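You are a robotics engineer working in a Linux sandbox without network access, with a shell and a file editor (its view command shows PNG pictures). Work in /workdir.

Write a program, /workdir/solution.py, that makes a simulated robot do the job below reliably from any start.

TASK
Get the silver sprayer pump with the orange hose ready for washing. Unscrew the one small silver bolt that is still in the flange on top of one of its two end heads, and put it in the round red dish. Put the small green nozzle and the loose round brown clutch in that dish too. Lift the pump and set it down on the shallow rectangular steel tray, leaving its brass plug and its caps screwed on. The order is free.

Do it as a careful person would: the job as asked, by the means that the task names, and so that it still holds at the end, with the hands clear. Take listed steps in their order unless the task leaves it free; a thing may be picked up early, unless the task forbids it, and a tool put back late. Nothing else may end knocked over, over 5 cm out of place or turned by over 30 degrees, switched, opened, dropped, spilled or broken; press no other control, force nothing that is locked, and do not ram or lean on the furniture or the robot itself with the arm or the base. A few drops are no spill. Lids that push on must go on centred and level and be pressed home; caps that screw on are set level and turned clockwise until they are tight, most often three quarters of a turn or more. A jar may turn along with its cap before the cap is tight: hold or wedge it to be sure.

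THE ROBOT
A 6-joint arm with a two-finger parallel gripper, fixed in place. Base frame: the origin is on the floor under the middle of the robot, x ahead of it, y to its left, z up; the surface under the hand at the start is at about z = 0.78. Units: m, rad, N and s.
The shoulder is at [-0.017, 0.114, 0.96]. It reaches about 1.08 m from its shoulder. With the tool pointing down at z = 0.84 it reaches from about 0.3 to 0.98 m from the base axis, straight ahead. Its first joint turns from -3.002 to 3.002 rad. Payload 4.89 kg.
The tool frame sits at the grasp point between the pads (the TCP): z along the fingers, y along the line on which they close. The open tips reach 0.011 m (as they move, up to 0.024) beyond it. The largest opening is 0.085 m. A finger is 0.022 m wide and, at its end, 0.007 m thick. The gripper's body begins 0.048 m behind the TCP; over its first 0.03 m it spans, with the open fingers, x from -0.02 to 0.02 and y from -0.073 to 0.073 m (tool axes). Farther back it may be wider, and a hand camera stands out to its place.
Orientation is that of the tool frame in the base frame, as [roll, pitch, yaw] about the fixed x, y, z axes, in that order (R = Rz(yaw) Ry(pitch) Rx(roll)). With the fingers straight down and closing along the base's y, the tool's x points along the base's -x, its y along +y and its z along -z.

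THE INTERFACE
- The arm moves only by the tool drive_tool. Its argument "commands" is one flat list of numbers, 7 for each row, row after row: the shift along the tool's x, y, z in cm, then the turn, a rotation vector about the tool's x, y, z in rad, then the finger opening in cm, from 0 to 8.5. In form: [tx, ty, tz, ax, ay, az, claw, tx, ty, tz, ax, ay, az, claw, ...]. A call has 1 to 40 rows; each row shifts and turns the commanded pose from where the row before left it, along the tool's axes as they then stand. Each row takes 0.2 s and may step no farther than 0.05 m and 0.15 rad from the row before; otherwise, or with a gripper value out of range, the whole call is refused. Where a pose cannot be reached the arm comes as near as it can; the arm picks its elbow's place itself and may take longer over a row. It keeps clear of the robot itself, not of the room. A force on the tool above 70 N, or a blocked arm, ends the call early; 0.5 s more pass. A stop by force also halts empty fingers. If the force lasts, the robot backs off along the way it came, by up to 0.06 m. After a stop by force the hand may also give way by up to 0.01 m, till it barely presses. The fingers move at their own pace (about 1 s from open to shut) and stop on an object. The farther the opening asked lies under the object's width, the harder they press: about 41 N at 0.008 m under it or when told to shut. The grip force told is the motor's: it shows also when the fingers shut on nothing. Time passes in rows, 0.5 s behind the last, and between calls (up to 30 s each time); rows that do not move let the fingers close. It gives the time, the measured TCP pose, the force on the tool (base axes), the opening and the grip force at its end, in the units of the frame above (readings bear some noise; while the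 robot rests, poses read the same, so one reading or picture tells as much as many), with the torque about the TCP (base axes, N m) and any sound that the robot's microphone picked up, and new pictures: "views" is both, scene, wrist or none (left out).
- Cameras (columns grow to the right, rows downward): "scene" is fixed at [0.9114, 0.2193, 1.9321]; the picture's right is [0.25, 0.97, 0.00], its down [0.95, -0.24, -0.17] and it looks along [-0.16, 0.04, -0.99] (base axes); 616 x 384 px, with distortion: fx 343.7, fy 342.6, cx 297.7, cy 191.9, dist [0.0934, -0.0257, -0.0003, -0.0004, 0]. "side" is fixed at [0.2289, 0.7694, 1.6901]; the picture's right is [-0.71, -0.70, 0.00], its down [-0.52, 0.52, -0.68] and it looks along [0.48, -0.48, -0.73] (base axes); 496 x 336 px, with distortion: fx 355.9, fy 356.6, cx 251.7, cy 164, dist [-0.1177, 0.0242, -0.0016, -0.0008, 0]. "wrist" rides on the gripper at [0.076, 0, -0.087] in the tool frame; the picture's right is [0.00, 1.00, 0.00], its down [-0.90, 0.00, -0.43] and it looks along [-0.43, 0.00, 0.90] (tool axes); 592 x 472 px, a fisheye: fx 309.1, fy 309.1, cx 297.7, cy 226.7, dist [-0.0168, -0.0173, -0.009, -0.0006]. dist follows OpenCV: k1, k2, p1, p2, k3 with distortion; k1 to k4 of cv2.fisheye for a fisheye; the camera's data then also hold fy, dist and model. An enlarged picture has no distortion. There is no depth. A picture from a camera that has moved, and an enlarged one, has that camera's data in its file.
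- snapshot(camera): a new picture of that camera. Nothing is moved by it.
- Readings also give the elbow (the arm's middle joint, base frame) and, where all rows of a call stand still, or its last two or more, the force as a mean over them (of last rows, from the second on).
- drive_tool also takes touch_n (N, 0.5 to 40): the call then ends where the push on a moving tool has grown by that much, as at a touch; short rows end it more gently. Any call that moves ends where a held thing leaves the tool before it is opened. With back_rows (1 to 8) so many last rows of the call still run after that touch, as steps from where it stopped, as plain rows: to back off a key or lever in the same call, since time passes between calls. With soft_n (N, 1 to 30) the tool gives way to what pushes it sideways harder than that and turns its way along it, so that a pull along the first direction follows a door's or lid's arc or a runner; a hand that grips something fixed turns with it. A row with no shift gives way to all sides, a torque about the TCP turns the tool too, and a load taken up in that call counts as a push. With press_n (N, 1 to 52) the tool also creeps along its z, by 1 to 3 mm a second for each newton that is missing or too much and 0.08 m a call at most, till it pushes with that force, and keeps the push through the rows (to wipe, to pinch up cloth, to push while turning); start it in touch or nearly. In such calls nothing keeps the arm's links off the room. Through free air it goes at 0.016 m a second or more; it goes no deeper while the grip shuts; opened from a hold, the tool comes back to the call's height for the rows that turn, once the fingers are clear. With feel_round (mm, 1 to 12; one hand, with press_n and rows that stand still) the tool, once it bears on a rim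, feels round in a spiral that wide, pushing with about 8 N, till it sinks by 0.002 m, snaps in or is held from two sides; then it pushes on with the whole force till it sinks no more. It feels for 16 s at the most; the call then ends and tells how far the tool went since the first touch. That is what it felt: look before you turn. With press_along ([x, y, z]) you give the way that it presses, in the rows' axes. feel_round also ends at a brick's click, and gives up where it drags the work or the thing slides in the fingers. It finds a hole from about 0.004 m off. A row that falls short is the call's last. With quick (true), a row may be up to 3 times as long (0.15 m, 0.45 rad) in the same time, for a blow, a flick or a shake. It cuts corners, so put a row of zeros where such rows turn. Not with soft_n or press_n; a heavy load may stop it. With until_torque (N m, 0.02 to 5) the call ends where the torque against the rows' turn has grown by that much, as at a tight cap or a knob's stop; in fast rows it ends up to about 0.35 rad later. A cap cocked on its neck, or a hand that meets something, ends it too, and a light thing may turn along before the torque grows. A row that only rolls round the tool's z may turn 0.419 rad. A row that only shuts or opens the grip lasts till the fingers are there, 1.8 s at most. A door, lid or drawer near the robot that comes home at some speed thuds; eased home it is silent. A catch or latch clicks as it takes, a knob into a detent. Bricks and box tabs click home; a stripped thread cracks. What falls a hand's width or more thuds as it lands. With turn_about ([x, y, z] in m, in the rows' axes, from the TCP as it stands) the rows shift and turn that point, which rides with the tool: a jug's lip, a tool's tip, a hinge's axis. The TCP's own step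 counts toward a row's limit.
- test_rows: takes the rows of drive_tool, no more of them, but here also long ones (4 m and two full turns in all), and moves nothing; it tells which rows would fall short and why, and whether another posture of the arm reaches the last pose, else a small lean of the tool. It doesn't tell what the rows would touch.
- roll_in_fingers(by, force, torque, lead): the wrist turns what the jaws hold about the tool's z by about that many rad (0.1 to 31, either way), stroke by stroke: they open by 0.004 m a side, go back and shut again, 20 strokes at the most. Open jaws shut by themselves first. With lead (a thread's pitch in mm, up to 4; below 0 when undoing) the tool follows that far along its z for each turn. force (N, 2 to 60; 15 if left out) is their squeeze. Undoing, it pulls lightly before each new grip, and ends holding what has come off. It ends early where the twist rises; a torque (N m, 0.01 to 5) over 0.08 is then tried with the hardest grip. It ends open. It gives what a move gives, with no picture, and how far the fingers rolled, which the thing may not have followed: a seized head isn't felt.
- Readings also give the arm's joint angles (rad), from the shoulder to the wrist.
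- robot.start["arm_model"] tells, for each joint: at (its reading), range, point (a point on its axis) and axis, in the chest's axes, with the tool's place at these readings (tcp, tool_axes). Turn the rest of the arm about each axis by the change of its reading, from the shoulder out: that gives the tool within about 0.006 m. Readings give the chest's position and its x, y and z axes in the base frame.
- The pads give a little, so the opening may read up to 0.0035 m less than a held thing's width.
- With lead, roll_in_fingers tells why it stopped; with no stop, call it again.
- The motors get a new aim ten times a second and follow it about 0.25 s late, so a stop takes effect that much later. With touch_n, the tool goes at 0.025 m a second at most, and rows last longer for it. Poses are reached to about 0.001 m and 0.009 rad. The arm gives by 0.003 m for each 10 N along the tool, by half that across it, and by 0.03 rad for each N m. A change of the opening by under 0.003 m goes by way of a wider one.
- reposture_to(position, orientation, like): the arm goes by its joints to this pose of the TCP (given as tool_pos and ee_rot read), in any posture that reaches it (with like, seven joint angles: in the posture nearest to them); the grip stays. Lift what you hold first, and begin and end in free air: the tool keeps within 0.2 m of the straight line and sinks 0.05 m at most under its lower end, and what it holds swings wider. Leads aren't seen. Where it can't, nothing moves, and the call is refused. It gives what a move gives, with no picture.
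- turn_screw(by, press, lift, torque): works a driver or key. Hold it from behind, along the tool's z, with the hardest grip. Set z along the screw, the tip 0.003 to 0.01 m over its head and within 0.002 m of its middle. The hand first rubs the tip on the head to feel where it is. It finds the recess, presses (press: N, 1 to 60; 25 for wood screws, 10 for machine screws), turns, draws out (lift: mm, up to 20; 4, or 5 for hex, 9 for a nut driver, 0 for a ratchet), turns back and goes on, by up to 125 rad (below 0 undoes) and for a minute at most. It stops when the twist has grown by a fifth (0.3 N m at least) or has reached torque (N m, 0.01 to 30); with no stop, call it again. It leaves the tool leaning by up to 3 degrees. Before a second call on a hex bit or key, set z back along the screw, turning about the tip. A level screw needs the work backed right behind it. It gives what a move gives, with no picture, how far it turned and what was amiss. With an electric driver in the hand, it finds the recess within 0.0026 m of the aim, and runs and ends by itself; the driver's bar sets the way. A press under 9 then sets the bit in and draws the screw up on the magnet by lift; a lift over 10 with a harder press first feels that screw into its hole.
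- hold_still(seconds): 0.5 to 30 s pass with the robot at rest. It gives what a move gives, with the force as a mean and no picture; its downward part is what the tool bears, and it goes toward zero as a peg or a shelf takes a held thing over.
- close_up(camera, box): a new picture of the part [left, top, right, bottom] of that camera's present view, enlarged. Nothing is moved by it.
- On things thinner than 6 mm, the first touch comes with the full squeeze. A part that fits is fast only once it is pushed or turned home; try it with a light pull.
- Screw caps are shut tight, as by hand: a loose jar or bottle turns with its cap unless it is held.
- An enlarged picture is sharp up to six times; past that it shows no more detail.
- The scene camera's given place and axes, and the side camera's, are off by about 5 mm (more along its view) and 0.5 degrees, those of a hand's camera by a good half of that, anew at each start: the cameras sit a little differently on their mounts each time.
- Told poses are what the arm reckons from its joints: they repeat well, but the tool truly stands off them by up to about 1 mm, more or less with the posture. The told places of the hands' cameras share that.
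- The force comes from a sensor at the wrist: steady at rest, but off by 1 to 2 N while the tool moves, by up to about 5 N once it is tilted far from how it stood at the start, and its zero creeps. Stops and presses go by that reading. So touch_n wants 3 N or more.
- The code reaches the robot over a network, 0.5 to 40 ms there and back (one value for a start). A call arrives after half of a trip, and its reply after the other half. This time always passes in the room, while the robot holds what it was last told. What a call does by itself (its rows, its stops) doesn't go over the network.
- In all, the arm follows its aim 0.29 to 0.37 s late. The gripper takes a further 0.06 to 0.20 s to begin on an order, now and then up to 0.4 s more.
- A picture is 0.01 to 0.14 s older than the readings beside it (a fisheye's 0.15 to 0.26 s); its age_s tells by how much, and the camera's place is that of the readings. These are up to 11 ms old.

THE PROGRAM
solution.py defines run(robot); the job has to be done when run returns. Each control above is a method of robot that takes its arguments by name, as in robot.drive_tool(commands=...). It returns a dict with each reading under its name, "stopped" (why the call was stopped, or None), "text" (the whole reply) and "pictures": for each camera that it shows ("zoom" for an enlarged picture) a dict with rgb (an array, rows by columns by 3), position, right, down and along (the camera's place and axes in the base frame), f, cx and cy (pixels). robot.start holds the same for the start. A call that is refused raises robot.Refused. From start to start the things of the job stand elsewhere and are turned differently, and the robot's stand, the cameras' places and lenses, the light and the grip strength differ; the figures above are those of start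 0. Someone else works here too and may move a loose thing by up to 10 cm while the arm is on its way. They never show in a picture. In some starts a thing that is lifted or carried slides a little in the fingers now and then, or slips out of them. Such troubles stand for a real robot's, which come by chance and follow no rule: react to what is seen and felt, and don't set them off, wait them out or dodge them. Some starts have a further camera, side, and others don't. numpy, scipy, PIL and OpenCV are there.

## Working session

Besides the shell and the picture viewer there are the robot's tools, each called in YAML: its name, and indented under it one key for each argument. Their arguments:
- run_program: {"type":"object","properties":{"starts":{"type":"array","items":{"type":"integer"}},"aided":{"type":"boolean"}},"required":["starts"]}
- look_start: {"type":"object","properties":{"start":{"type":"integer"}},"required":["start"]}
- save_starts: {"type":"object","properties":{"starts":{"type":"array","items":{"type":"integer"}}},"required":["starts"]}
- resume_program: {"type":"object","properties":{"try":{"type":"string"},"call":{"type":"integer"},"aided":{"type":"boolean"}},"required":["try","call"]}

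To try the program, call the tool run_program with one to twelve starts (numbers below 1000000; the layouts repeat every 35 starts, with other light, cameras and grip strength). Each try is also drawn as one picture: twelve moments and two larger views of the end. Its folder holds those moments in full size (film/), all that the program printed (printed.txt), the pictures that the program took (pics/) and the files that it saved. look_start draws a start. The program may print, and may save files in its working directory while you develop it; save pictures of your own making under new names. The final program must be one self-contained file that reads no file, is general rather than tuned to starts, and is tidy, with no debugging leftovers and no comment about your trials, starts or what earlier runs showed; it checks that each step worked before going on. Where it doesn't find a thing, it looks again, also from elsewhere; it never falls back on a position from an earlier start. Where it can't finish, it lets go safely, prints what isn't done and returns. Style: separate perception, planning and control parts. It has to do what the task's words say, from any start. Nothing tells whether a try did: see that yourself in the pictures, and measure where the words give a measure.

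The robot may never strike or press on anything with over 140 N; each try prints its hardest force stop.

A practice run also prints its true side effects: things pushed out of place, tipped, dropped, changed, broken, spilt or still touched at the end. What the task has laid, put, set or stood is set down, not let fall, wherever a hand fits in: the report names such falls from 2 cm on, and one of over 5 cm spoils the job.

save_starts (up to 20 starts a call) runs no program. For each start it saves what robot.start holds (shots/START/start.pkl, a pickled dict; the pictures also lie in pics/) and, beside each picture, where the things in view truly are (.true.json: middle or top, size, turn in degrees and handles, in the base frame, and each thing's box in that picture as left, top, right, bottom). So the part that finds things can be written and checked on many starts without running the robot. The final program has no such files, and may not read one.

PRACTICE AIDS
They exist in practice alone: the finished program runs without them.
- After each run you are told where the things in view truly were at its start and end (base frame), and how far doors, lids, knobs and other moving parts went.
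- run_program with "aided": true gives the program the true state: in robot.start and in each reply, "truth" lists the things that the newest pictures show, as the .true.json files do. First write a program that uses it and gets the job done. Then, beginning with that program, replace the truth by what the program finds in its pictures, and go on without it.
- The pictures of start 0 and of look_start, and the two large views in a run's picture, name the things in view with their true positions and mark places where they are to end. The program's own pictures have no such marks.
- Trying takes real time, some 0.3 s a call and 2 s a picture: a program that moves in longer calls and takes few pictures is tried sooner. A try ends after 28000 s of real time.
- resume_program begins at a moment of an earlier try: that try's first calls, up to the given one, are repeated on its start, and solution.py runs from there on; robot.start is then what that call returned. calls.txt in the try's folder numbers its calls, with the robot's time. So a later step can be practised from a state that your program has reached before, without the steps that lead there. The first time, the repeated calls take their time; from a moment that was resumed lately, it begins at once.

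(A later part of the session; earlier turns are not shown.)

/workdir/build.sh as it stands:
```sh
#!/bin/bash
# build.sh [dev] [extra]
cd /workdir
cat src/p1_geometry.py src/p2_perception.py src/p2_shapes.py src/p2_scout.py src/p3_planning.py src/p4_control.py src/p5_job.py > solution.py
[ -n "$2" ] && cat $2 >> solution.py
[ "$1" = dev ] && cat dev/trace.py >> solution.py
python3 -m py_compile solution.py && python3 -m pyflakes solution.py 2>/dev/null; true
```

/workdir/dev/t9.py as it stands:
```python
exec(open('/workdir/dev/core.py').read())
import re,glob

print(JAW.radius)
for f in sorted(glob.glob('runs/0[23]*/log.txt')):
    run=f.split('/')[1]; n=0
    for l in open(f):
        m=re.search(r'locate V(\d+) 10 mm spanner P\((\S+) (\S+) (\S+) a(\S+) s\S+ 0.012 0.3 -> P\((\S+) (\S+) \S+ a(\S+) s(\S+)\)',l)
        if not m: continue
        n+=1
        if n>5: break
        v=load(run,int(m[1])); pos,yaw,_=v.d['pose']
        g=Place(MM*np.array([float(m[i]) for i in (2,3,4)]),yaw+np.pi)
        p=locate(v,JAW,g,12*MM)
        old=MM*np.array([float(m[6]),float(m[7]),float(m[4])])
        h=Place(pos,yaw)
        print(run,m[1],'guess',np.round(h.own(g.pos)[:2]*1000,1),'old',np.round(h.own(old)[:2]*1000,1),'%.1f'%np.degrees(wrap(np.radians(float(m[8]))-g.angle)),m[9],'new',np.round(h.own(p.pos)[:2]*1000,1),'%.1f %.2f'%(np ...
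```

```bash
cd /workdir && cat src/p2_shapes.py src/p2_scout.py dev/trace.py; timeout 500 python3 dev/t9.py
```

```text
# What the things look like from above, in mm; heights count from the bench.

def both_ways(*strokes):
    """The strokes and their copies turned by half a turn."""
    return [*strokes, *(replace(stroke, points=turned(stroke.points, np.pi), across=stroke.across + np.pi)
                        for stroke in strokes)]


def hexagon(across_flats):
    angles = np.radians(np.arange(30, 391, 60))
    return across_flats / np.sqrt(3) * np.column_stack([np.cos(angles), np.sin(angles)])


PORT_HEIGHT, BOLT_TOP, HOLE_SPACING = 80 * MM, 81.7 * MM, 20.7 * MM

PORT = Shape("port", [
    ring("edge", 77.4, (0, 0), 10.4, 48, 2),
    ring("edge", 83.7, (0, 0), 5.8, 32),
    ring("edge", 83.7, (0, 0), 3.4, 24),
], coarse=0.6 * MM, fine=0.1 * MM, period=0.0, sure=0.35)

HEX_HEAD = Shape("bolt head", [line("edge", 81.6, hexagon(9.7), 60)],
                 coarse=0.25 * MM, fine=0.1 * MM, period=np.pi / 3)

EMPTY_HOLE = Shape("empty hole", [ring("edge", 77.1, (0, 0), 2.8, 24)],
                   coarse=0.25 * MM, fine=0.1 * MM, period=0.0)

CLUTCH = Shape("clutch", both_ways(
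    ring("edge", 11, (0, 0), 25, 16, 1.5, arc=(33, 153)),
    ring("edge", 11, (16, 0), 3.6, 10),
    line("edge", 11, [(20, 11.5), (13, 11.3), (5, 9), (-4, 9), (-7, 7), (-9, 2), (-9, -2), (-12, -6), (-16, -7.2)], 16, 1.5),
    ring("light", 11, (0, 0), 20, 8, 1.5, arc=(50, 140)),
    line("light", 11, [(-18, -9), (-10, -7.5), (-7, -4), (-6, 5)], 6, -1),
    ring("light", 11, (16, 0), 1, 2, -0.5),
    ring("busy", 11, (0, 0), 19, 8, -1.5, arc=(45, 150)),
), coarse=2 * MM, fine=0.4 * MM, period=np.pi, sure=0.62)

NOZZLE = Shape("nozzle", [
    line("green", 6, [(-7, 0), (7, 0)], 8),
    line("green", 6, [(2, -2.5), (7, -2.5), (7, 2.5), (2, 2.5)], 8),
    line("green", 6, box(-13, 13, -8, 8), 24, -3),
    line("edge", 6, [(0, -3), (-9, -3), (-9, 3), (0, 3)], 12, 0.5),
    line("edge", 6, [(0, -4.6), (9, -4.6), (9, 4.6), (0, 4.6)], 12, 0.5),
], coarse=2 * MM, fine=0.3 * MM)

DISH_RIM = 28 * MM
DISH = Shape("dish", [
    ring("red", 28, (0, 0), 76, 48, 2),
    ring("red", 28, (0, 0), 95, 48, -2),
    ring("red", 12, (0, 0), 52, 32),
    ring("edge", 28, (0, 0), 80, 64, 2),
    ring("edge", 28, (0, 0), 75.5, 48),
    ring("edge", 12, (0, 0), 60.5, 48),
], coarse=4 * MM, fine=1 * MM, period=0.0, sure=0.45)

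TRAY_RIM = Shape("tray", both_ways(
    line("edge", 22, [(-86, 67), (86, 67)], 40, 1.4),
    line("edge", 22, [(94, -59), (94, 59)], 28),
    line("edge", 2, [(-80, 61), (80, 61), (88, 53), (88, -53)], 40, 0.8),
    line("ridge", 22, [(-86, 67), (86, 67), (94, 59), (94, -59), (86, -67)], 70, 2.5),
), coarse=4 * MM, fine=0.5 * MM, period=np.pi, sure=0.26)

TRAY = replace(TRAY_RIM, sure=0.36, strokes=[
    *TRAY_RIM.strokes, line("busy", 2, [*box(-65, 65, -38, 38), (-30, 0), (65, 0)], 40, -14)])

# The pump's x points away from its clutch drum; its origin is midway between the two ports.
PORTS = MM * np.array([[0, -121.1, 0], [0, 121.1, 0]])
PUMP = Shape("pump", [
    line("edge", 77, [(10, -33.7), (-37, -33.7), (-37, 33.7), (10, 33.7)], 24, 2),
    line("edge", 80, box(-27, -3, -24.7, 24.7), 24),
    line("edge", 80, [(-43, -63), (-52.5, -63), (-75.5, -36), (-75.5, 22), (-68, 43.5), (-43, 43.5)], 30, 2),
    line("edge", 84, box(-64, -52.5, -20.5, 15.5), 20),
    line("edge", 90, [(-125.5, -40), (-125.5, 40)], 12),
    line("edge", 90, [(-116.5, -40), (-116.5, 40)], 12),
    line("edge", 77, [(27, -32), (27, 32)], 10, 0.5),
    line("edge", 90, hexagon(22) + (17, 0), 18, 0.5),
    ring("edge", 77, (0, -121.1), 10.4, 14),
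    ring("edge", 77, (0, 121.1), 10.4, 14),
    line("orange", 40, [(-71, -98), (-56, -110), (-36, -117)], 10),
    ring("orange", 50, (-99, -80), 7, 8, 0.5),
    ring("warm", 90, (17, 0), 6, 6, 0.5),
], coarse=4 * MM, fine=0.6 * MM, sure=0.35)

# Once it has been handled, the pump may stand on something. Its size in a picture tells how high.
HANDLED_PUMP = replace(PUMP, heights=tuple(MM * np.arange(-4, 25, 4)))

# The spanner's origin is the middle of its open jaw, which faces along x. In the hand only
# the jaw shows, and the pads fix its direction.
JAW = Shape("jaw", [
    ring("edge", 6, (0, 0), 11.2, 18, 2, arc=(45, 315)),
    line("edge", 6, [(9, 5.3), (-2, 5.3), (-4.3, 0), (-2, -5.3), (9, -5.3)], 12, 2),
    ring("light", 6, (0, 0), 8, 8, 2, arc=(60, 300)),
    line("light", 6, [(0, 0), (10, 0)], 4, -1),
    ring("light", 6, (0, 0), 15, 8, -1, arc=(-130, 130)),
], coarse=1 * MM, fine=0.3 * MM, period=0.0, sure=0.25)

SPANNER = Shape("10 mm spanner", [
    *JAW.strokes,
    line("edge", 4, [(-13, 3.9), (-100, 3.9)], 16),
    line("edge", 4, [(-13, -3.9), (-100, -3.9)], 16),
], coarse=2 * MM, fine=0.3 * MM, sure=0.66)

# A bolt that has fallen may lie or stand any way up, so it is only a small lump on plain ground.
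FALLEN_BOLT = Shape("bolt", [
    ring("busy", 5, (0, 0), 2.5, 8),
    ring("busy", 5, (0, 0), 5.5, 16, 2),
    ring("busy", 5, (0, 0), 12, 24, -1.5),
], coarse=1 * MM, fine=0.5 * MM, period=0.0, sure=0.2)


class Scout:
    """Takes pictures, finds things in them and remembers where it saw them last."""

    def __init__(self, robot, arm):
        self.robot, self.arm = robot, arm
        self.balance = View(robot.start["pictures"]["wrist"]).balance
        self.mount = np.zeros(6)
        self.known = {}
        self.album = []

    def hand_view(self, picture):
        return View(picture, self.arm.axes @ self.mount[:3], self.arm.axes @ self.mount[3:], self.balance)

    def look(self):
        return self.hand_view(self.robot.snapshot(camera="wrist")["pictures"]["wrist"])

    def enlarge(self, view, point, radius):
        """The surroundings of a point in the present view, enlarged if that is worth while."""
        half, size = max(49, radius / view.grain(point)), np.array(view.rgb.shape[1::-1])
        if half > 0.35 * size.min():
            return view
        middle = np.clip(view.project(point), half, size - half)
        corners = [int(value) for value in (*(middle - half), *(middle + half))]
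        return self.hand_view(self.robot.close_up(camera="wrist", box=corners)["pictures"]["zoom"])

    def measure(self, view, shape, guess, reach=8 * MM, swing=0.3):
        """The exact place of a thing that should be close to a guess."""
        radius = shape.radius - apart(shape.middle, (0, 0)) + reach + 10 * MM
        close = self.enlarge(view, guess.point(shape.middle), radius)
        return max((locate(close, shape, guess.at(guess.pos[2] + height), reach, swing) for height in shape.heights),
                   key=lambda place: place.score)

    def inspect(self, shape, guess, turn):
        """Looks from above for a thing that may have been moved a little way from a guess."""
        for _ in range(3):
            self.arm.travel(viewpoint(guess.point(shape.middle), turn))
            view = self.look()
            place = locate(view, shape, guess, SHOVE)
            if apart(place.pos, guess.pos) < 0.05 or place.score < 0.6 * shape.sure:
                break
            guess = place
        return view, self.measure(view, shape, place)

    def guesses(self, shape):
        """Places to look at, each with the turn of the hand to look from."""
        if shape.name in self.known:
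            yield from ((self.known[shape.name], turn) for turn in (0.0, 2.3, -2.3))
        for pose in SURVEY:
            overview = View(self.robot.snapshot(camera="scene")["pictures"]["scene"])
            yield from ((guess, 0.0) for guess in candidates(overview, shape)[:1])
            self.arm.travel(pose)
            yield from ((guess, 0.0) for guess in candidates(self.look(), shape))

    def find(self, shape):
        """A view of a thing from above, and its place."""
        for guess, turn in self.guesses(shape):
            view, place = self.inspect(shape, guess.at(BENCH), turn)
            if place.score >= shape.sure:
                self.known[shape.name] = place
                return view, place
        raise Trouble(f"the {shape.name} is nowhere to be seen")

    def memorise(self, start, end):
        """Takes pictures along a way, against which anything that falls there will show up."""
        self.album = []
        for part, turn in ((0, 0.0), (0.5, 0.0), (1, 0.0), (1, 2.3), (0.5, 2.3), (0, 2.3)):
            spot = at_height(start + part * (end - start), BENCH)
            self.arm.travel(viewpoint(spot, turn), WIDEST)
            self.album.append((spot, turn, self.look()))

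    def find_fallen(self, shape, elsewhere):
        """A view and the place of a small thing that is new since then, away from some spheres."""
        last = self.known[shape.name]
        if last.score >= shape.sure:
            self.arm.travel(viewpoint(last.pos), WIDEST)
            view = self.look()
            place = self.measure(view, shape, last, 5 * MM)
            if place.score >= shape.sure:
                return view, place
        lost = last.pos
        for spot, turn, before in sorted(self.album, key=lambda entry: apart(entry[0], lost) + 0.03 * entry[1]):
            self.arm.travel(viewpoint(spot, turn), WIDEST)
            view = self.look()
            for guess in newcomers(before, view, spot)[:4]:
                if apart(guess, lost) < 0.25 and all(view.passes(guess, centre) > radius for centre, radius in elsewhere):
                    place = self.measure(view, shape, Place(guess), 5 * MM)
                    if place.score >= shape.sure:
                        self.known[shape.name] = place
                        return view, place
        raise Trouble(f"the {shape.name} is nowhere to be seen")

    def dish(self):
        """The dish's place and a plan of its floor."""
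        view, dish = self.find(DISH)
        return dish, Plan(view, dish.pos + 6 * MM * UP, 80, 1 * MM)

    def sight_port(self, view, pump, port):
        close = self.enlarge(view, pump.point(port) + PORT_HEIGHT * UP, 35 * MM)
        seen = locate(close, PORT, Place(pump.point(port)), 10 * MM)
        if seen.score < PORT.sure:
            raise Trouble("a port of the pump is not where it was expected")
        return self.arm.axes, close, seen, port

    def study_flanges(self):
        """The pump's place and that of its bolt, whose x points away from the port beside it and
        whose score is below zero if all four holes look empty.
        Seeing that port from opposite sides also tells how the camera sits on its mount."""
        pump = self.find(PUMP)[1]
        self.arm.travel(viewpoint(pump.pos + PORT_HEIGHT * UP, pump.angle - bearing(pump.pos - SHOULDER)))
        view = self.look()
        sightings, holes = [self.sight_port(view, pump, port) for port in PORTS], []
        for _, close, seen, port in sightings:
            for side in (1, -1):
                hole = Place(seen.pos + side * HOLE_SPACING * heading(pump.angle))
                filled = locate(close, HEX_HEAD, hole, 4 * MM).score - locate(close, EMPTY_HOLE, hole, 2 * MM).score
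                holes.append((filled, side, port))
        filled, side, port = max(holes, key=lambda hole: hole[0])
        for turn in (np.pi / 2, -np.pi / 2):
            spot = at_height(pump.point(port), BENCH + 0.16)
            self.arm.travel(Pose(spot, natural(pump.angle + turn, spot)), WIDEST)
            sightings.append(self.sight_port(self.look(), pump, port))
        self.mount, pump = fit_mount(sightings, pump, self.mount)
        self.known[PUMP.name] = pump
        bolt = Place(pump.point(port + (side * HOLE_SPACING, 0, 0)), pump.angle + np.arccos(side), filled)
        return pump, replace(bolt, angle=natural(bolt.angle, bolt.pos))

    def flats(self, bolt):
        """The direction in which one flat of the bolt's head faces, as seen from here."""
        return self.measure(self.look(), HEX_HEAD, bolt, 2 * MM, np.pi).angle

    def look_at_flats(self, bolt):
        self.arm.travel(Pose(bolt.pos + 0.15 * UP, natural(bolt.angle - np.pi / 2, bolt.pos)), 0.05)
        return self.flats(bolt)


# ---- dev trace ----
import pickle, time, traceback
np.set_printoptions(precision=1, suppress=True, linewidth=220)
_LOG = open("log.txt", "w"); _DEPTH = [0]; _ARM = []; _VIEWS = []
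def _f(x):
    if isinstance(x, Place): return "P(%.1f %.1f %.1f a%.1f s%.2f)" % (*(x.pos * 1000), np.degrees(x.angle), x.score)
    if isinstance(x, Pose): return "T(%.1f %.1f %.1f y%.1f l%.1f)" % (*(x.pos * 1000), np.degrees(x.yaw), np.degrees(x.lean))
    if isinstance(x, Shape): return x.name
    if isinstance(x, Part): return x.shape.name
    if isinstance(x, View): return "V%s" % getattr(x, "n", "")
    if isinstance(x, (tuple, list)): return "[" + " ".join(_f(y) for y in x[:6]) + "]"
    if isinstance(x, (float, np.floating)): return "%.4g" % x
    if isinstance(x, np.ndarray): return str(x * 1000) if x.size < 7 else "arr"
    if isinstance(x, (int, str, bool, np.bool_)) or x is None: return str(x)
    return ""
def _log(*a):
    _LOG.write("%6.1f %s%s\n" % (_ARM[0].reading["t"] if _ARM else 0, " " * _DEPTH[0], " ".join(map(str, a)))); _LOG.flush()
def _wrap(owner, name, enter=False):
    fn = getattr(owner, name) if owner else globals()[name]
    def w(*a, **k):
        if enter: _log(">", name, *map(_f, a))
        _DEPTH[0] += 1; t = time.process_time()
        try: r = fn(*a, **k)
        except Exception as e:
            _DEPTH[0] -= 1; _log("!", name, repr(e)[:200]); raise
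        _DEPTH[0] -= 1
        if not enter or r is not None: _log(name, *([] if enter else map(_f, a)), "->", _f(r), "(%.1fs)" % (time.process_time() - t) if time.process_time() - t > 2 and not enter else "")
        return r
    setattr(owner, name, w) if owner else globals().__setitem__(name, w)
for _n in "newcomers locate candidates fit_mount area_changed plan_grasp plan_release".split(): _wrap(None, _n)
for _n in "find find_fallen memorise study_flanges".split(): _wrap(Scout, _n, True)
for _n in [n for n in vars(Job) if not n.startswith("_") and n not in ("attempt", "has_arrived")]: _wrap(Job, _n, True)
for _n in "take release let_go".split(): _wrap(Hand, _n, True)
_hv = Scout.hand_view
def _hand_view(self, picture):
    v = _hv(self, picture); v.n = len(_VIEWS)
    _VIEWS.append(dict(picture={k: x for k, x in picture.items() if k != "rgb"}, shift=self.arm.axes @ self.mount[:3], twist=self.arm.axes @ self.mount[3:], balance=self.balance, pose=(self.arm.pose.pos, self.arm.pose.yaw, self.arm.pose.lean), t=self.arm.reading["t"], width=self.arm.width))
    cv2.imwrite("V%03d.jpg" % v.n, v.rgb[..., ::-1], [cv2.IMWRITE_JPEG_QUALITY, 97]); pickle.dump(_VIEWS, open("views.pkl", "wb"))
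    return v
Scout.hand_view = _hand_view
class _Robot:
    def __init__(self, robot):
        self.r, self.Refused, self.n = robot, robot.Refused, 0
        self.start = dict(robot.start)
        if "wrist" not in (self.start.get("pictures") or {}): self.start["pictures"] = robot.snapshot(camera="wrist")["pictures"]
    def __getattr__(self, name):
        def call(**k):
            r = getattr(self.r, name)(**k); self.n += 1
            if name == "drive_tool":
                extra = " | ".join(r["text"].split("chest axes")[-1].split("\n")[1:]).split("hardest press")[0][:160]
                _log(". #%d rows %d %s -> %s F%s Mz %.2f w%.1f %s" % (self.n, len(k["commands"]) // 7, ",".join(x[:5] for x in k if x != "commands"), np.array(r["tool_pos"]) * 1000, np.array(r["wrist_force"]), r["moment"][2], r["grip_width"] * 1000, (r["stopped"] or "")[:90] or extra))
            return r
        return call
_ai = Arm.__init__
def _arm_init(self, robot): _ai(self, robot); _ARM[:] = [self]
Arm.__init__ = _arm_init
_run = run
def run(robot):
    try: _run(_Robot(robot))
    except Exception: _log(traceback.format_exc()); raise
0.015000000000000001
026_start9 55 guess [-47.2  -0.7] old [-47.7  -0.4] -0.2 0.42 new [-47.7  -0.3] 0.0 0.37
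026_start9 56 guess [-48.  -0.] old [-46.8  -0.9] -0.2 0.42 new [-46.8  -0.8] 0.0 0.49
029_start1 58 guess [-58.   0.] old [-57.5   0. ] 0.5 0.44 new [-57.5   0. ] 0.0 0.38
029_start1 59 guess [-57.5  -0. ] old [-57.6  -0.6] 0.2 0.75 new [-57.5  -0.7] 0.0 0.83
029_start2 51 guess [-58.  -0.] old [-58.  -0.] -0.0 0.49 new [-58.  -0.] 0.0 0.47
029_start2 52 guess [-58.   0.] old [-57.2  -0.9] 0.0 0.73 new [-57.1  -1. ] 0.0 0.83
031_start13 58 guess [-58.  -0.] old [-58.9  -0. ] 0.1 0.52 new [-59.  -0.] 0.0 0.49
031_start13 59 guess [-58.9  -0. ] old [-59.1  -0.2] 10.6 0.58 new [-59.3  -0.4] 0.0 0.85
031_start28 59 guess [-48.  -0.] old [-48.   -0.3] -9.8 0.37 new [-48.2  -0. ] 0.0 0.48
031_start28 60 guess [-48.   -0.4] old [-47.6  -0.8] -0.4 0.55 new [-47.7  -0.5] 0.0 0.53
031_start28 63 guess [-47.5  -0.8] old [-47.8  -0.5] -0.5 0.62 new [-47.9  -0.6] 0.0 0.68
031_start28 133 guess [-38.  -0.] old [-38.3  -0.4] -0.1 0.45 new [-38.3  -0.5] 0.0 0.45
031_start28 418 guess [-38.  -0.] old [-38.4   0.2] -0.1 0.45 new [-38.4   0.1] 0.0 0.39
```

```bash
cd /workdir && ./build.sh dev && tail -3 solution.py
```

```text
def run(robot):
    try: _run(_Robot(robot))
    except Exception: _log(traceback.format_exc()); raise
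```

run_program:
  starts: [28,20,13,9]

```text
start 28: the program ran to its end; ended at 958 s after 512 calls; force stops 0; side effects: none; picture: runs/034_start28/film.png
truly, at the start (base frame, m): green nozzle middle [0.644, 0.31, 0.784], turned -158.0 degrees; red tank lid middle [0.856, 0.164, 0.794], turned 1.0 degrees; sprayer pump middle [0.77, 0.425, 0.825], turned -82.0 degrees; steel parts tray middle [0.45, 0.18, 0.791], turned -90.0 degrees; loose clutch middle [0.646, 0.27, 0.785], turned -90.0 degrees; small screwdriver middle [0.595, -0.001, 0.786], turned 162.0 degrees; blue rag middle [0.72, 0.017, 0.793]; 4.5 mm T-handle hex key middle [0.666, -0.082, 0.785], turned -80.0 degrees; long T-spanner middle [0.702, -0.064, 0.796], turned 16.0 degrees; 3 mm T-handle hex key middle [0.714, -0.098, 0.787], turned -117.0 degrees; 10 mm spanner middle [0.729, 0.282, 0.783], turned -92.0 degrees; stubby screw middle [0.808, 0.167, 0.789], turned -149.0 degrees; head bolt middle [0.817, 0.146, 0.789], turned -16.0 degrees; 4 mm T-handle hex key middle [0.794, -0.059, 0.785], turned -86.0 degrees; grease cup middle [0.775, 0.331, 0.833], turned 98.0 degrees; steel pin middle [0.8, -0.016, 0.789], turned -172.0 degrees
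truly, at the end (base frame, m): green nozzle middle [0.911, 0.154, 0.788], turned 79.0 degrees; red tank lid middle [0.859, 0.161, 0.794], turned 1.0 degrees; right head's rear bolt hole middle [0.573, 0.242, 0.851], turned 1.0 degrees; sprayer pump middle [0.452, 0.184, 0.826], turned 1.0 degrees; steel parts tray middle [0.451, 0.18, 0.791], turned -90.0 degrees; loose clutch middle [0.854, 0.167, 0.795], turned -106.0 degrees; valve seat middle [0.874, 0.141, 0.789], turned 7.0 degrees; long socket screw middle [0.89, 0.181, 0.788], turned -124.0 degrees; long M6 bolt middle [0.898, 0.149, 0.789], turned 139.0 degrees; thick rusty nut middle [0.859, 0.162, 0.787], turned 1.0 degrees; head bolt middle [0.886, 0.121, 0.789], turned 179.0 degrees; head bolt middle [0.821, 0.158, 0.793], turned 6.0 degrees; 20 mm hexagon screw middle [0.843, 0.197, 0.788], turned -99.0 degrees; head bolt middle [0.87, 0.113, 0.789], turned -27.0 degrees; 14 mm hexagon screw middle [0.831, 0.192, 0.788], turned 46.0 degrees; head bolt middle [0.832, 0.131, 0.789], turned 45.0 degrees
truly, parts that move: clutch drum turns from 0 (shut) to 360 (open) degrees: 0 at the start, 0 to 0.9 on the way, 0.9 at the end; clutch rotor turns from 0 (shut) to 360 (open) degrees: 0 at the start, 0 to 0 on the way, -0 at the end
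While trying to put the clutch in the dish: the fingers have missed the clutch.
While trying to put the clutch in the dish: what the fingers held has slipped out.
While trying to put the clutch in the dish: what the fingers held has slipped out.
While trying to put the nozzle in the dish: what the fingers held has slipped out.
While trying to set the pump in the tray: what the fingers held has slipped out.
While trying to unscrew the bolt and put it in the dish: what the fingers held has slipped out.
While trying to unscrew the bolt and put it in the dish: the fingers have missed the bolt.
While trying to unscrew the bolt and put it in the dish: the fingers have missed the bolt.
While trying to unscrew the bolt and put it in the dish: the fingers have missed the bolt.

start 20: the program ran to its end; ended at 557 s after 240 calls; force stops 0; side effects: none; picture: runs/034_start20/film.png
truly, at the start (base frame, m): green nozzle middle [0.644, 0.36, 0.784], turned -158.0 degrees; red tank lid middle [1.049, -0.021, 0.794], turned 0.0 degrees; sprayer pump middle [0.769, 0.475, 0.825], turned -82.0 degrees; steel parts tray middle [0.45, 0.23, 0.791], turned -90.0 degrees; loose clutch middle [0.646, 0.321, 0.785], turned -90.0 degrees; green screwdriver middle [0.755, -0.314, 0.941], turned -58.0 degrees; cleaning brush middle [0.806, -0.294, 0.94], turned 122.0 degrees; 19 mm plug spanner middle [0.834, -0.258, 0.945], turned -59.0 degrees; tool tray middle [0.831, -0.285, 0.942], turned -58.0 degrees; yellow screwdriver middle [0.888, -0.24, 0.943], turned -59.0 degrees; long T-spanner middle [0.702, -0.014, 0.796], turned 16.0 degrees; 24 mm spanner middle [0.48, -0.372, 0.787], turned -88.0 degrees; 12 mm spanner middle [0.868, -0.252, 0.938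], turned -58.0 degrees; teal screwdriver middle [0.906, -0.227, 0.943], turned -57.0 degrees; 4.5 mm T-handle hex key middle [0.666, -0.032, 0.785], turned -80.0 degrees; small screwdriver middle [0.595, 0.049, 0.786], turned 162.0 degrees
truly, at the end (base frame, m): green nozzle middle [1.065, 0.005, 0.788], turned 135.0 degrees; red tank lid middle [1.049, -0.021, 0.794], turned 0.0 degrees; right head's rear bolt hole middle [0.568, 0.289, 0.851], turned 0.0 degrees; sprayer pump middle [0.447, 0.233, 0.826], turned 0.0 degrees; steel parts tray middle [0.45, 0.23, 0.791], turned -90.0 degrees; loose clutch middle [1.026, -0.011, 0.796], turned -156.0 degrees; drain plug middle [0.447, 0.286, 0.866], turned 0.0 degrees; grease cup middle [0.54, 0.224, 0.834], turned 180.0 degrees; oil cap middle [0.447, 0.32, 0.83], turned 0.0 degrees; clutch drum middle [0.446, 0.155, 0.826], turned to -0.0 degrees (shut 0.0, open 360.0); grease cup middle [0.353, 0.226, 0.834], turned 180.0 degrees; small screwdriver middle [0.595, 0.049, 0.786], turned 162.0 degrees; 10 mm spanner middle [0.729, 0.333, 0.783], turned -92.0 degrees; short T-spanner middle [0.544, 0.51, 0.786], turned 18.0 degrees; blue rag middle [0.72, 0.067, 0.793]; 4.5 mm T-handle hex key middle [0.666, -0.032, 0.785], turned -80.0 degrees
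truly, parts that move: clutch drum turns from 0 (shut) to 360 (open) degrees: 0 at the start, 0 to 0 on the way, -0 at the end; clutch rotor turns from 0 (shut) to 360 (open) degrees: 0 at the start, 0 to 0 on the way, 0 at the end; primer bulb slides from 0 (shut) to 6 (open) mm: -0 at the start, -0 to -0 on the way, -0 at the end

start 13: the program ran to its end; ended at 595 s after 275 calls; force stops 0; side effects: none; picture: runs/034_start13/film.png
truly, at the start (base frame, m): green nozzle middle [0.644, 0.31, 0.784], turned -158.0 degrees; red tank lid middle [0.993, -0.018, 0.794], turned 167.0 degrees; sprayer pump middle [0.77, 0.425, 0.825], turned -82.0 degrees; steel parts tray middle [0.45, 0.18, 0.791], turned -90.0 degrees; loose clutch middle [0.646, 0.27, 0.785], turned -90.0 degrees; short T-spanner middle [0.544, 0.46, 0.786], turned 18.0 degrees; stripped engine middle [0.451, 0.647, 0.844], turned -90.0 degrees; clutch rotor middle [0.425, 0.625, 0.84], turned to -0.0 degrees (shut 0.0, open 360.0); clutch drum middle [0.693, 0.414, 0.825], turned to 0.0 degrees (shut 0.0, open 360.0); clutch rotor middle [0.661, 0.585, 0.846], turned to 0.0 degrees (shut 0.0, open 360.0); primer bulb middle [0.395, 0.687, 0.873], slid to -0.0 (shut 0.0, open 0.006); black-hooded engine middle [0.679, 0.636, 0.87], turned -90.0 degrees; choke lever middle [0.437, 0.721, 0.893], turned to 0.0 degrees (shut 0.0, open 60.0); grease cup middle [0.749, 0.517, 0.833], turned 98.0 degrees; grease cup middle [0.775, 0.331, 0.833], turned 98.0 degrees; valve cover middle [0.693, 0.543, 0.787], turned -70.0 degrees
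truly, at the end (base frame, m): green nozzle middle [0.945, -0.018, 0.788], turned 159.0 degrees; red tank lid middle [0.993, -0.018, 0.794], turned 167.0 degrees; right head's rear bolt hole middle [0.569, 0.24, 0.85], turned 1.0 degrees; sprayer pump middle [0.448, 0.18, 0.827], turned 1.0 degrees; steel parts tray middle [0.449, 0.18, 0.791], turned -90.0 degrees; loose clutch middle [0.994, -0.017, 0.797], turned -172.0 degrees; drain plug middle [0.448, 0.234, 0.866], turned 1.0 degrees; grease cup middle [0.543, 0.174, 0.835], turned -179.0 degrees; clutch drum middle [0.449, 0.103, 0.829], turned to 0.1 degrees (shut 0.0, open 360.0); oil cap middle [0.447, 0.268, 0.829], turned 1.0 degrees; grease cup middle [0.355, 0.172, 0.835], turned -179.0 degrees; small screwdriver middle [0.595, -0.001, 0.786], turned 162.0 degrees; 10 mm spanner middle [0.729, 0.282, 0.783], turned -92.0 degrees; short T-spanner middle [0.544, 0.46, 0.786], turned 18.0 degrees; blue rag middle [0.72, 0.017, 0.793]; 4.5 mm T-handle hex key middle [0.666, -0.082, 0.785], turned -80.0 degrees
truly, parts that move: clutch rotor turns from 0 (shut) to 360 (open) degrees: -0 at the start, -0 to -0 on the way, -0 at the end; clutch drum turns from 0 (shut) to 360 (open) degrees: 0 at the start, 0 to 0.2 on the way, 0.1 at the end; clutch rotor turns from 0 (shut) to 360 (open) degrees: 0 at the start, 0 to 0 on the way, 0 at the end; primer bulb slides from 0 (shut) to 6 (open) mm: -0 at the start, -0 to -0 on the way, -0 at the end; choke lever turns from 0 (shut) to 60 (open) degrees: 0 at the start, 0 to 0 on the way, 0 at the end; clutch rotor turns from 0 (shut) to 360 (open) degrees: 0 at the start, 0 to 0 on the way, 0 at the end

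start 9: the program ran to its end; ended at 670 s after 324 calls; force stops 0; side effects: none; picture: runs/034_start9/film.png
truly, at the start (base frame, m): green nozzle middle [0.644, 0.36, 0.784], turned -158.0 degrees; red tank lid middle [1.044, 0.045, 0.794], turned 83.0 degrees; sprayer pump middle [0.77, 0.475, 0.825], turned -82.0 degrees; steel parts tray middle [0.45, 0.23, 0.791], turned -90.0 degrees; loose clutch middle [0.646, 0.32, 0.785], turned -90.0 degrees; small screwdriver middle [0.595, 0.049, 0.786], turned 162.0 degrees; blue rag middle [0.72, 0.067, 0.793]; 4.5 mm T-handle hex key middle [0.666, -0.032, 0.785], turned -80.0 degrees; long T-spanner middle [0.702, -0.014, 0.796], turned 16.0 degrees; 10 mm spanner middle [0.729, 0.332, 0.783], turned -92.0 degrees; 3 mm T-handle hex key middle [0.714, -0.048, 0.787], turned -117.0 degrees; grease cup middle [0.775, 0.381, 0.833], turned 98.0 degrees; 4 mm T-handle hex key middle [0.794, -0.009, 0.785], turned -86.0 degrees; steel pin middle [0.8, 0.034, 0.789], turned -172.0 degrees; clutch drum middle [0.693, 0.464, 0.825], turned to 0.0 degrees (shut 0.0, open 360.0); 3 mm T-handle hex key middle [0.822, -0.03, 0.787], turned -98.0 degrees
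truly, at the end (base frame, m): red tank lid middle [1.044, 0.045, 0.794], turned 83.0 degrees; right head's rear bolt hole middle [0.57, 0.29, 0.85], turned 0.0 degrees; sprayer pump middle [0.449, 0.231, 0.827], turned 0.0 degrees; steel parts tray middle [0.449, 0.23, 0.791], turned -90.0 degrees; loose clutch middle [1.012, 0.046, 0.795], turned -150.0 degrees; drain plug middle [0.449, 0.285, 0.866], turned 0.0 degrees; grease cup middle [0.543, 0.224, 0.835], turned -180.0 degrees; clutch drum middle [0.449, 0.154, 0.829], turned to 0.1 degrees (shut 0.0, open 360.0); oil cap middle [0.448, 0.319, 0.829], turned 0.0 degrees; grease cup middle [0.355, 0.223, 0.835], turned -180.0 degrees; small screwdriver middle [0.595, 0.049, 0.786], turned 162.0 degrees; 10 mm spanner middle [0.727, 0.331, 0.783], turned -92.0 degrees; short T-spanner middle [0.544, 0.51, 0.786], turned 18.0 degrees; blue rag middle [0.72, 0.067, 0.793]; 4.5 mm T-handle hex key middle [0.666, -0.032, 0.785], turned -80.0 degrees; long T-spanner middle [0.702, -0.014, 0.796], turned 16.0 degrees
truly, parts that move: clutch drum turns from 0 (shut) to 360 (open) degrees: 0 at the start, 0 to 0.1 on the way, 0.1 at the end; clutch rotor turns from 0 (shut) to 360 (open) degrees: 0 at the start, 0 to 0 on the way, 0 at the end; primer bulb slides from 0 (shut) to 6 (open) mm: -0 at the start, -0 to -0 on the way, -0 at the end
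While trying to put the nozzle in the dish: the fingers have missed the nozzle.
```

```bash
cd /workdir && cat dev/dishes.py; python3 dev/dishes.py 034_start28 034_start20 034_start13 034_start9; grep -v '^\S* *\. #' runs/034_start28/log.txt | grep -v ' locate ' | cut -c1-170 | tail -120
```

```text
import sys,re,glob
exec(open('/workdir/dev/core.py').read())
rows=[]
for run in sys.argv[1:]:
    L=open('/workdir/runs/%s/log.txt'%run).read()
    m=re.findall(r'locate V(\d+) dish P\([^)]*\) 0.008 0.3 -> P\(([-\d.]+) ([-\d.]+)',L)
    part=L[:L.index('> take_bolt_out')]
    k=len(re.findall(r'locate V(\d+) dish P\([^)]*\) 0.008 0.3',part))
    ims=[]
    for n,x,y in (m[k-1],m[-1]):
        v=load(run,int(n)); im=grid(v,Place(np.array([float(x),float(y),780])*MM),0.79,(-90,90),(-90,90),0.45,0)
        cv2.putText(im,run[4:]+' V'+n,(3,14),0,0.5,(0,255,255),1); ims.append(im)
    rows.append(np.vstack(ims))
while len(rows)>4 and len(rows)%4: rows.append(np.zeros_like(rows[0]))
cv2.imwrite('/workdir/v/a.png',np.vstack([np.hstack(rows[i:i+4]) for i in range(0,len(rows),4)]))
 795.5  find -> [V128 P(856.2 162.9 780.0 a0.0 s0.77)] 
 795.5  > fetch  bolt P(856.2 162.9 780.0 a0.0 s0.77)
 795.5   > study_flanges 
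 795.5    > find  pump
 795.5     . #412 rows 14  -> [476.7 181.7 999.6] F[ 1.3 -0.4  0.8] Mz -0.04 w8.0 
 799.1    find -> [V130 P(451.9 219.7 780.0 a90.7 s0.50)] 
 799.1    . #415 rows 13  -> [451.4 249.6 999.8] F[ 0.5 -0.2  0.2] Mz -0.05 w8.0 
 804.0    . #419 rows 19  -> [572.5 221.4 939.9] F[0.7 0.2 0.2] Mz -0.04 w85.3 
 808.8    . #422 rows 35  -> [572.6 221.3 939.7] F[ 1.  -0.2  0.9] Mz -0.04 w85.3 
 816.5    fit_mount [[arr V133 P(573.2 221.3 780.0 a0.0 s0.56) [   0.  -121.1    0. ]] [arr V134 P(330.7 218.3 780.0 a0.0 s0.66) [  0.  121.1   0. ]] [arr V136 P(573.0 22
 816.5   study_flanges -> [P(451.8 219.9 780.0 a90.6 s0.50) P(573.1 200.5 780.0 a-89.4 s-0.45)] 
 816.5   > find_fallen  bolt [[[572.4 242.  862. ] 0.01] [[856.2 162.9 808. ] 0.076]]
 816.5    . #425 rows 11  -> [805.6 238.5 999.8] F[ 0.7  0.5 -0.1] Mz -0.03 w85.3 
 819.5   find_fallen -> [V139 P(796.3 233.3 780.0 a0.0 s0.63)] 
 819.5   > take  bolt V139 P(796.3 233.3 780.0 a0.0 s0.63)
 819.5    plan_grasp bolt P(796.3 233.3 780.0 a0.0 s0.63) V139 arr -> T(791.8 238.6 804.4 y-50.0 l0.0) 
 819.5    . #428 rows 17  -> [791.7 238.2 864.3] F[ 1.2 -0.1  0.7] Mz -0.04 w28.3 
 823.7    . #431 rows 1  -> [789.9 243.2 863.3] F[ 1.6 -0.8  0.7] Mz -0.04 w28.3 
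 824.6    . #432 rows 11 touch -> [789.7 243.  809.7] F[0.3 0.4 0.7] Mz -0.04 w28.3 
 827.5    . #433 rows 9 touch -> [789.5 242.8 803.7] F[0.8 0.  1.5] Mz -0.03 w28.3 stopped in row 9: the force on the tool changed by as much as was asked; the commanded 
 829.7    . #434 rows 2  -> [789.5 242.8 804.9] F[0.8 0.1 0.7] Mz -0.03 w28.3 
 830.8    . #435 rows 3  -> [789.4 243.8 804.6] F[ 1.4 -0.4  0. ] Mz -0.02 w0.0 
 832.6   ! take Trouble('the fingers have missed the bolt')
 832.6  ! fetch Trouble('the fingers have missed the bolt')
 832.6 ! put_in_dish Trouble('the fingers have missed the bolt')
 832.6 > let_go 
 832.6  > release 
 832.6   . #436 rows 3  -> [789.4 243.9 804.6] F[ 1.  -0.1  0.4] Mz -0.03 w8.0 
 834.2   . #437 rows 6  -> [789.4 243.4 834.7] F[ 0.6 -0.3 -0.2] Mz -0.04 w8.0 
 836.1  . #438 rows 5  -> [ 789.8  243.8 1000.1] F[0.4 0.  0.6] Mz -0.05 w8.0 
 837.9 > put_in_dish  bolt
 837.9  > find  dish
 837.9   . #439 rows 12  -> [874.  166.6 999.6] F[-0.1  0.3  0.9] Mz -0.04 w8.0 
 840.9  find -> [V143 P(857.2 162.9 780.0 a0.0 s0.77)] 
 840.9  > fetch  bolt P(857.2 162.9 780.0 a0.0 s0.77)
 840.9   > study_flanges 
 840.9    > find  pump
 840.9     . #442 rows 14  -> [477.4 182.7 999.9] F[1.7 0.5 0.3] Mz -0.05 w8.0 
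 844.5    find -> [V145 P(451.9 219.8 780.0 a90.4 s0.53)] 
 844.5    . #445 rows 13  -> [ 452.3  250.5 1000.2] F[ 1.2 -0.3  0.7] Mz -0.04 w8.0 
 849.5    . #449 rows 19  -> [573.6 221.2 940.3] F[1.1 0.  1. ] Mz -0.03 w85.3 
 854.3    . #452 rows 35  -> [573.4 221.3 940.1] F[1.9 0.4 0.8] Mz -0.03 w85.3 
 862.0    fit_mount [[arr V148 P(572.7 221.1 780.0 a0.0 s0.59) [   0.  -121.1    0. ]] [arr V149 P(330.7 218.5 780.0 a0.0 s0.70) [  0.  121.1   0. ]] [arr V151 P(573.0 22
 862.0   study_flanges -> [P(451.9 219.8 780.0 a90.7 s0.53) P(573.2 200.6 780.0 a-89.3 s-0.48)] 
 862.0   > find_fallen  bolt [[[572.4 242.  862. ] 0.01] [[857.2 162.9 808. ] 0.076]]
 862.0    . #455 rows 11  -> [805.6 239.  999.6] F[1.1 0.7 1. ] Mz -0.04 w85.3 
 865.0   find_fallen -> [V154 P(799.8 230.3 780.0 a0.0 s0.32)] 
 865.0   > take  bolt V154 P(799.8 230.3 780.0 a0.0 s0.32)
 865.0    plan_grasp bolt P(799.8 230.3 780.0 a0.0 s0.32) V154 arr -> T(795.3 235.6 804.4 y-50.0 l0.0) 
 865.0    . #458 rows 17  -> [795.5 235.9 864.6] F[0.1 0.6 0.8] Mz -0.02 w27.5 
 869.2    . #461 rows 2  -> [798.7 241.9 863.5] F[ 0.8 -0.1  0.7] Mz -0.04 w27.5 
 870.3    . #462 rows 11 touch -> [798.3 242.2 809.1] F[ 0.5 -0.4  1.4] Mz -0.03 w27.5 
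 873.2    . #463 rows 9 touch -> [798.6 242.2 803.9] F[0.9 0.2 1.6] Mz -0.02 w27.5 stopped in row 7: the force on the tool changed by as much as was asked; the commanded 
 875.1    . #464 rows 2  -> [798.5 242.1 805.1] F[ 1.  -0.3  0.6] Mz -0.03 w27.5 
 876.2    . #465 rows 3  -> [798.5 242.1 805.1] F[0.5 0.  1. ] Mz -0.02 w0.0 
 877.8   ! take Trouble('the fingers have missed the bolt')
 877.8  ! fetch Trouble('the fingers have missed the bolt')
 877.8 ! put_in_dish Trouble('the fingers have missed the bolt')
 877.8 > let_go 
 877.8  > release 
 877.8   . #466 rows 3  -> [798.5 242.1 805.1] F[0.2 0.1 0.5] Mz -0.03 w8.0 
 879.4   . #467 rows 6  -> [798.3 242.2 834.8] F[1.2 0.2 0.3] Mz -0.05 w8.0 
 881.3  . #468 rows 5  -> [ 798.2  242.4 1000.4] F[ 0.9  0.4 -0.3] Mz -0.03 w8.0 
 883.1 > tidy_spanner 
 883.1  > spanner_is_home 
 883.1   > find  10 mm spanner
 883.1    . #469 rows 14  -> [742.2 263.8 999.8] F[1.1 0.  0.4] Mz -0.05 w8.0 
 886.5   find -> [V158 P(725.4 217.7 780.0 a-92.1 s0.85)] 
 886.5  spanner_is_home -> True 
 886.5 > set_pump_in_tray 
 886.5  > pump_is_in  P(449.5 179.9 780.0 a-90.0 s0.55)
 886.5   > find  pump
 886.5    . #472 rows 10  -> [476.7 181.5 999.8] F[0.8 0.4 0.7] Mz -0.04 w8.0 
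 891.8   find -> [V160 P(452.2 220.2 780.0 a90.7 s0.52)] 
 891.8   > setting  P(452.2 220.2 780.0 a90.7 s0.52) P(449.5 179.9 780.0 a-90.0 s0.55)
 891.8   setting -> P(449.5 217.9 780.0 a90.0 s0.00) 
 891.8  pump_is_in -> True 
 891.8 > put_in_dish  bolt
 891.8  > find  dish
 891.8   . #475 rows 14  -> [875.1 166.5 999.9] F[ 1.4 -0.1  0.6] Mz -0.03 w8.0 
 901.6  find -> [V162 P(858.2 162.1 780.0 a0.0 s0.76)] 
 901.6  > fetch  bolt P(858.2 162.1 780.0 a0.0 s0.76)
 901.6   > study_flanges 
 901.6    > find  pump
 901.6     . #478 rows 14  -> [477.9 181.7 999.7] F[ 1.4 -0.2  0.3] Mz -0.04 w8.0 
 905.3    find -> [V164 P(451.8 220.0 780.0 a90.5 s0.53)] 
 905.3    . #481 rows 13  -> [ 451.8  249.3 1000.6] F[1.8 0.4 1.3] Mz -0.03 w8.0 
 910.2    . #485 rows 19  -> [573.2 221.  940.1] F[ 1.1 -0.1  1.4] Mz -0.02 w85.3 
 915.0    . #488 rows 35  -> [573.  221.2 939.8] F[ 1.5 -0.2  0.7] Mz -0.03 w85.3 
 922.8    fit_mount [[arr V167 P(573.1 221.4 780.0 a0.0 s0.60) [   0.  -121.1    0. ]] [arr V168 P(331.0 218.5 780.0 a0.0 s0.72) [  0.  121.1   0. ]] [arr V170 P(572.7 22
 922.8   study_flanges -> [P(451.7 219.9 780.0 a90.7 s0.53) P(573.1 200.7 780.0 a-89.3 s-0.43)] 
 922.8   > find_fallen  bolt [[[572.4 242.  862. ] 0.01] [[858.2 162.1 808. ] 0.076]]
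 922.8    . #491 rows 11  -> [805.9 238.1 999.6] F[ 0.9  0.6 -0.3] Mz -0.02 w85.3 
 925.8   find_fallen -> [V173 P(799.3 231.3 780.0 a0.0 s0.29)] 
 925.8   > take  bolt V173 P(799.3 231.3 780.0 a0.0 s0.29)
 925.8    plan_grasp bolt P(799.3 231.3 780.0 a0.0 s0.29) V173 arr -> T(794.8 236.6 804.4 y-50.0 l0.0) 
 925.8    . #494 rows 17  -> [794.7 236.  864.6] F[1.2 0.  1.1] Mz -0.02 w28.3 
 930.0    . #497 rows 1  -> [795.3 231.8 863.5] F[0.6 0.2 0.7] Mz -0.02 w28.3 
 930.9    . #498 rows 11 touch -> [795.7 232.1 809.4] F[ 0.9 -0.2  0.9] Mz -0.02 w28.3 
 933.7    . #499 rows 9 touch -> [795.8 231.9 803.7] F[0.3 0.1 0.9] Mz -0.03 w28.3 stopped in row 8: the force on the tool changed by as much as was asked; the commanded 
 935.9    . #500 rows 2  -> [795.3 233.  805. ] F[ 0.7 -0.1  0.6] Mz -0.04 w28.3 
 937.0    . #501 rows 3  -> [795.2 233.2 805.1] F[0.6 0.5 0.6] Mz -0.06 w10.5 
 938.6   take -> P(799.8 227.3 780.0 a0.0 s0.39) 
 938.6  fetch -> 0.0244 
 938.6  > lay_in_dish  bolt P(858.2 162.1 780.0 a0.0 s0.76)  0.0244
 938.6   plan_release bolt P(858.2 162.1 780.0 a0.0 s0.76)  arr -> T(811.2 162.1 821.9 y-28.6 l0.0) 
 938.6   . #502 rows 19  -> [810.6 163.1 847.7] F[0.4 0.  0.2] Mz -0.04 w10.5 
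 943.2   . #504 rows 13 touch -> [810.9 163.4 821.2] F[1.  0.5 0.8] Mz -0.03 w10.5 
 946.5   > release 
 946.5    . #505 rows 3  -> [810.9 163.4 821.1] F[0.9 0.  0.9] Mz -0.02 w18.1 
 948.0    . #506 rows 6  -> [810.6 163.1 851.1] F[ 0.6  0.2 -0.3] Mz -0.05 w18.1 
 949.8  > find  dish
 949.8   . #507 rows 14  -> [875.1 166.7 999.6] F[0.7 0.1 0.2] Mz -0.04 w18.1 
 953.2  find -> [V178 P(859.2 161.3 780.0 a0.0 s0.76)] 
 953.2  area_changed   -> 0.000141 
 953.2 > let_go 
 953.2  > release 
 953.2   . #510 rows 3  -> [875.1 166.7 999.7] F[ 0.1 -0.6  0.2] Mz -0.03 w26.0 
 954.9   . #511 rows 6  -> [ 874.7  167.  1029. ] F[ 0.7 -0.3  0.2] Mz -0.05 w26.0 
 956.7  . #512 rows 1  -> [ 874.8  167.  1029. ] F[ 0.6 -0.3  0.9] Mz -0.04 w26.0 
```

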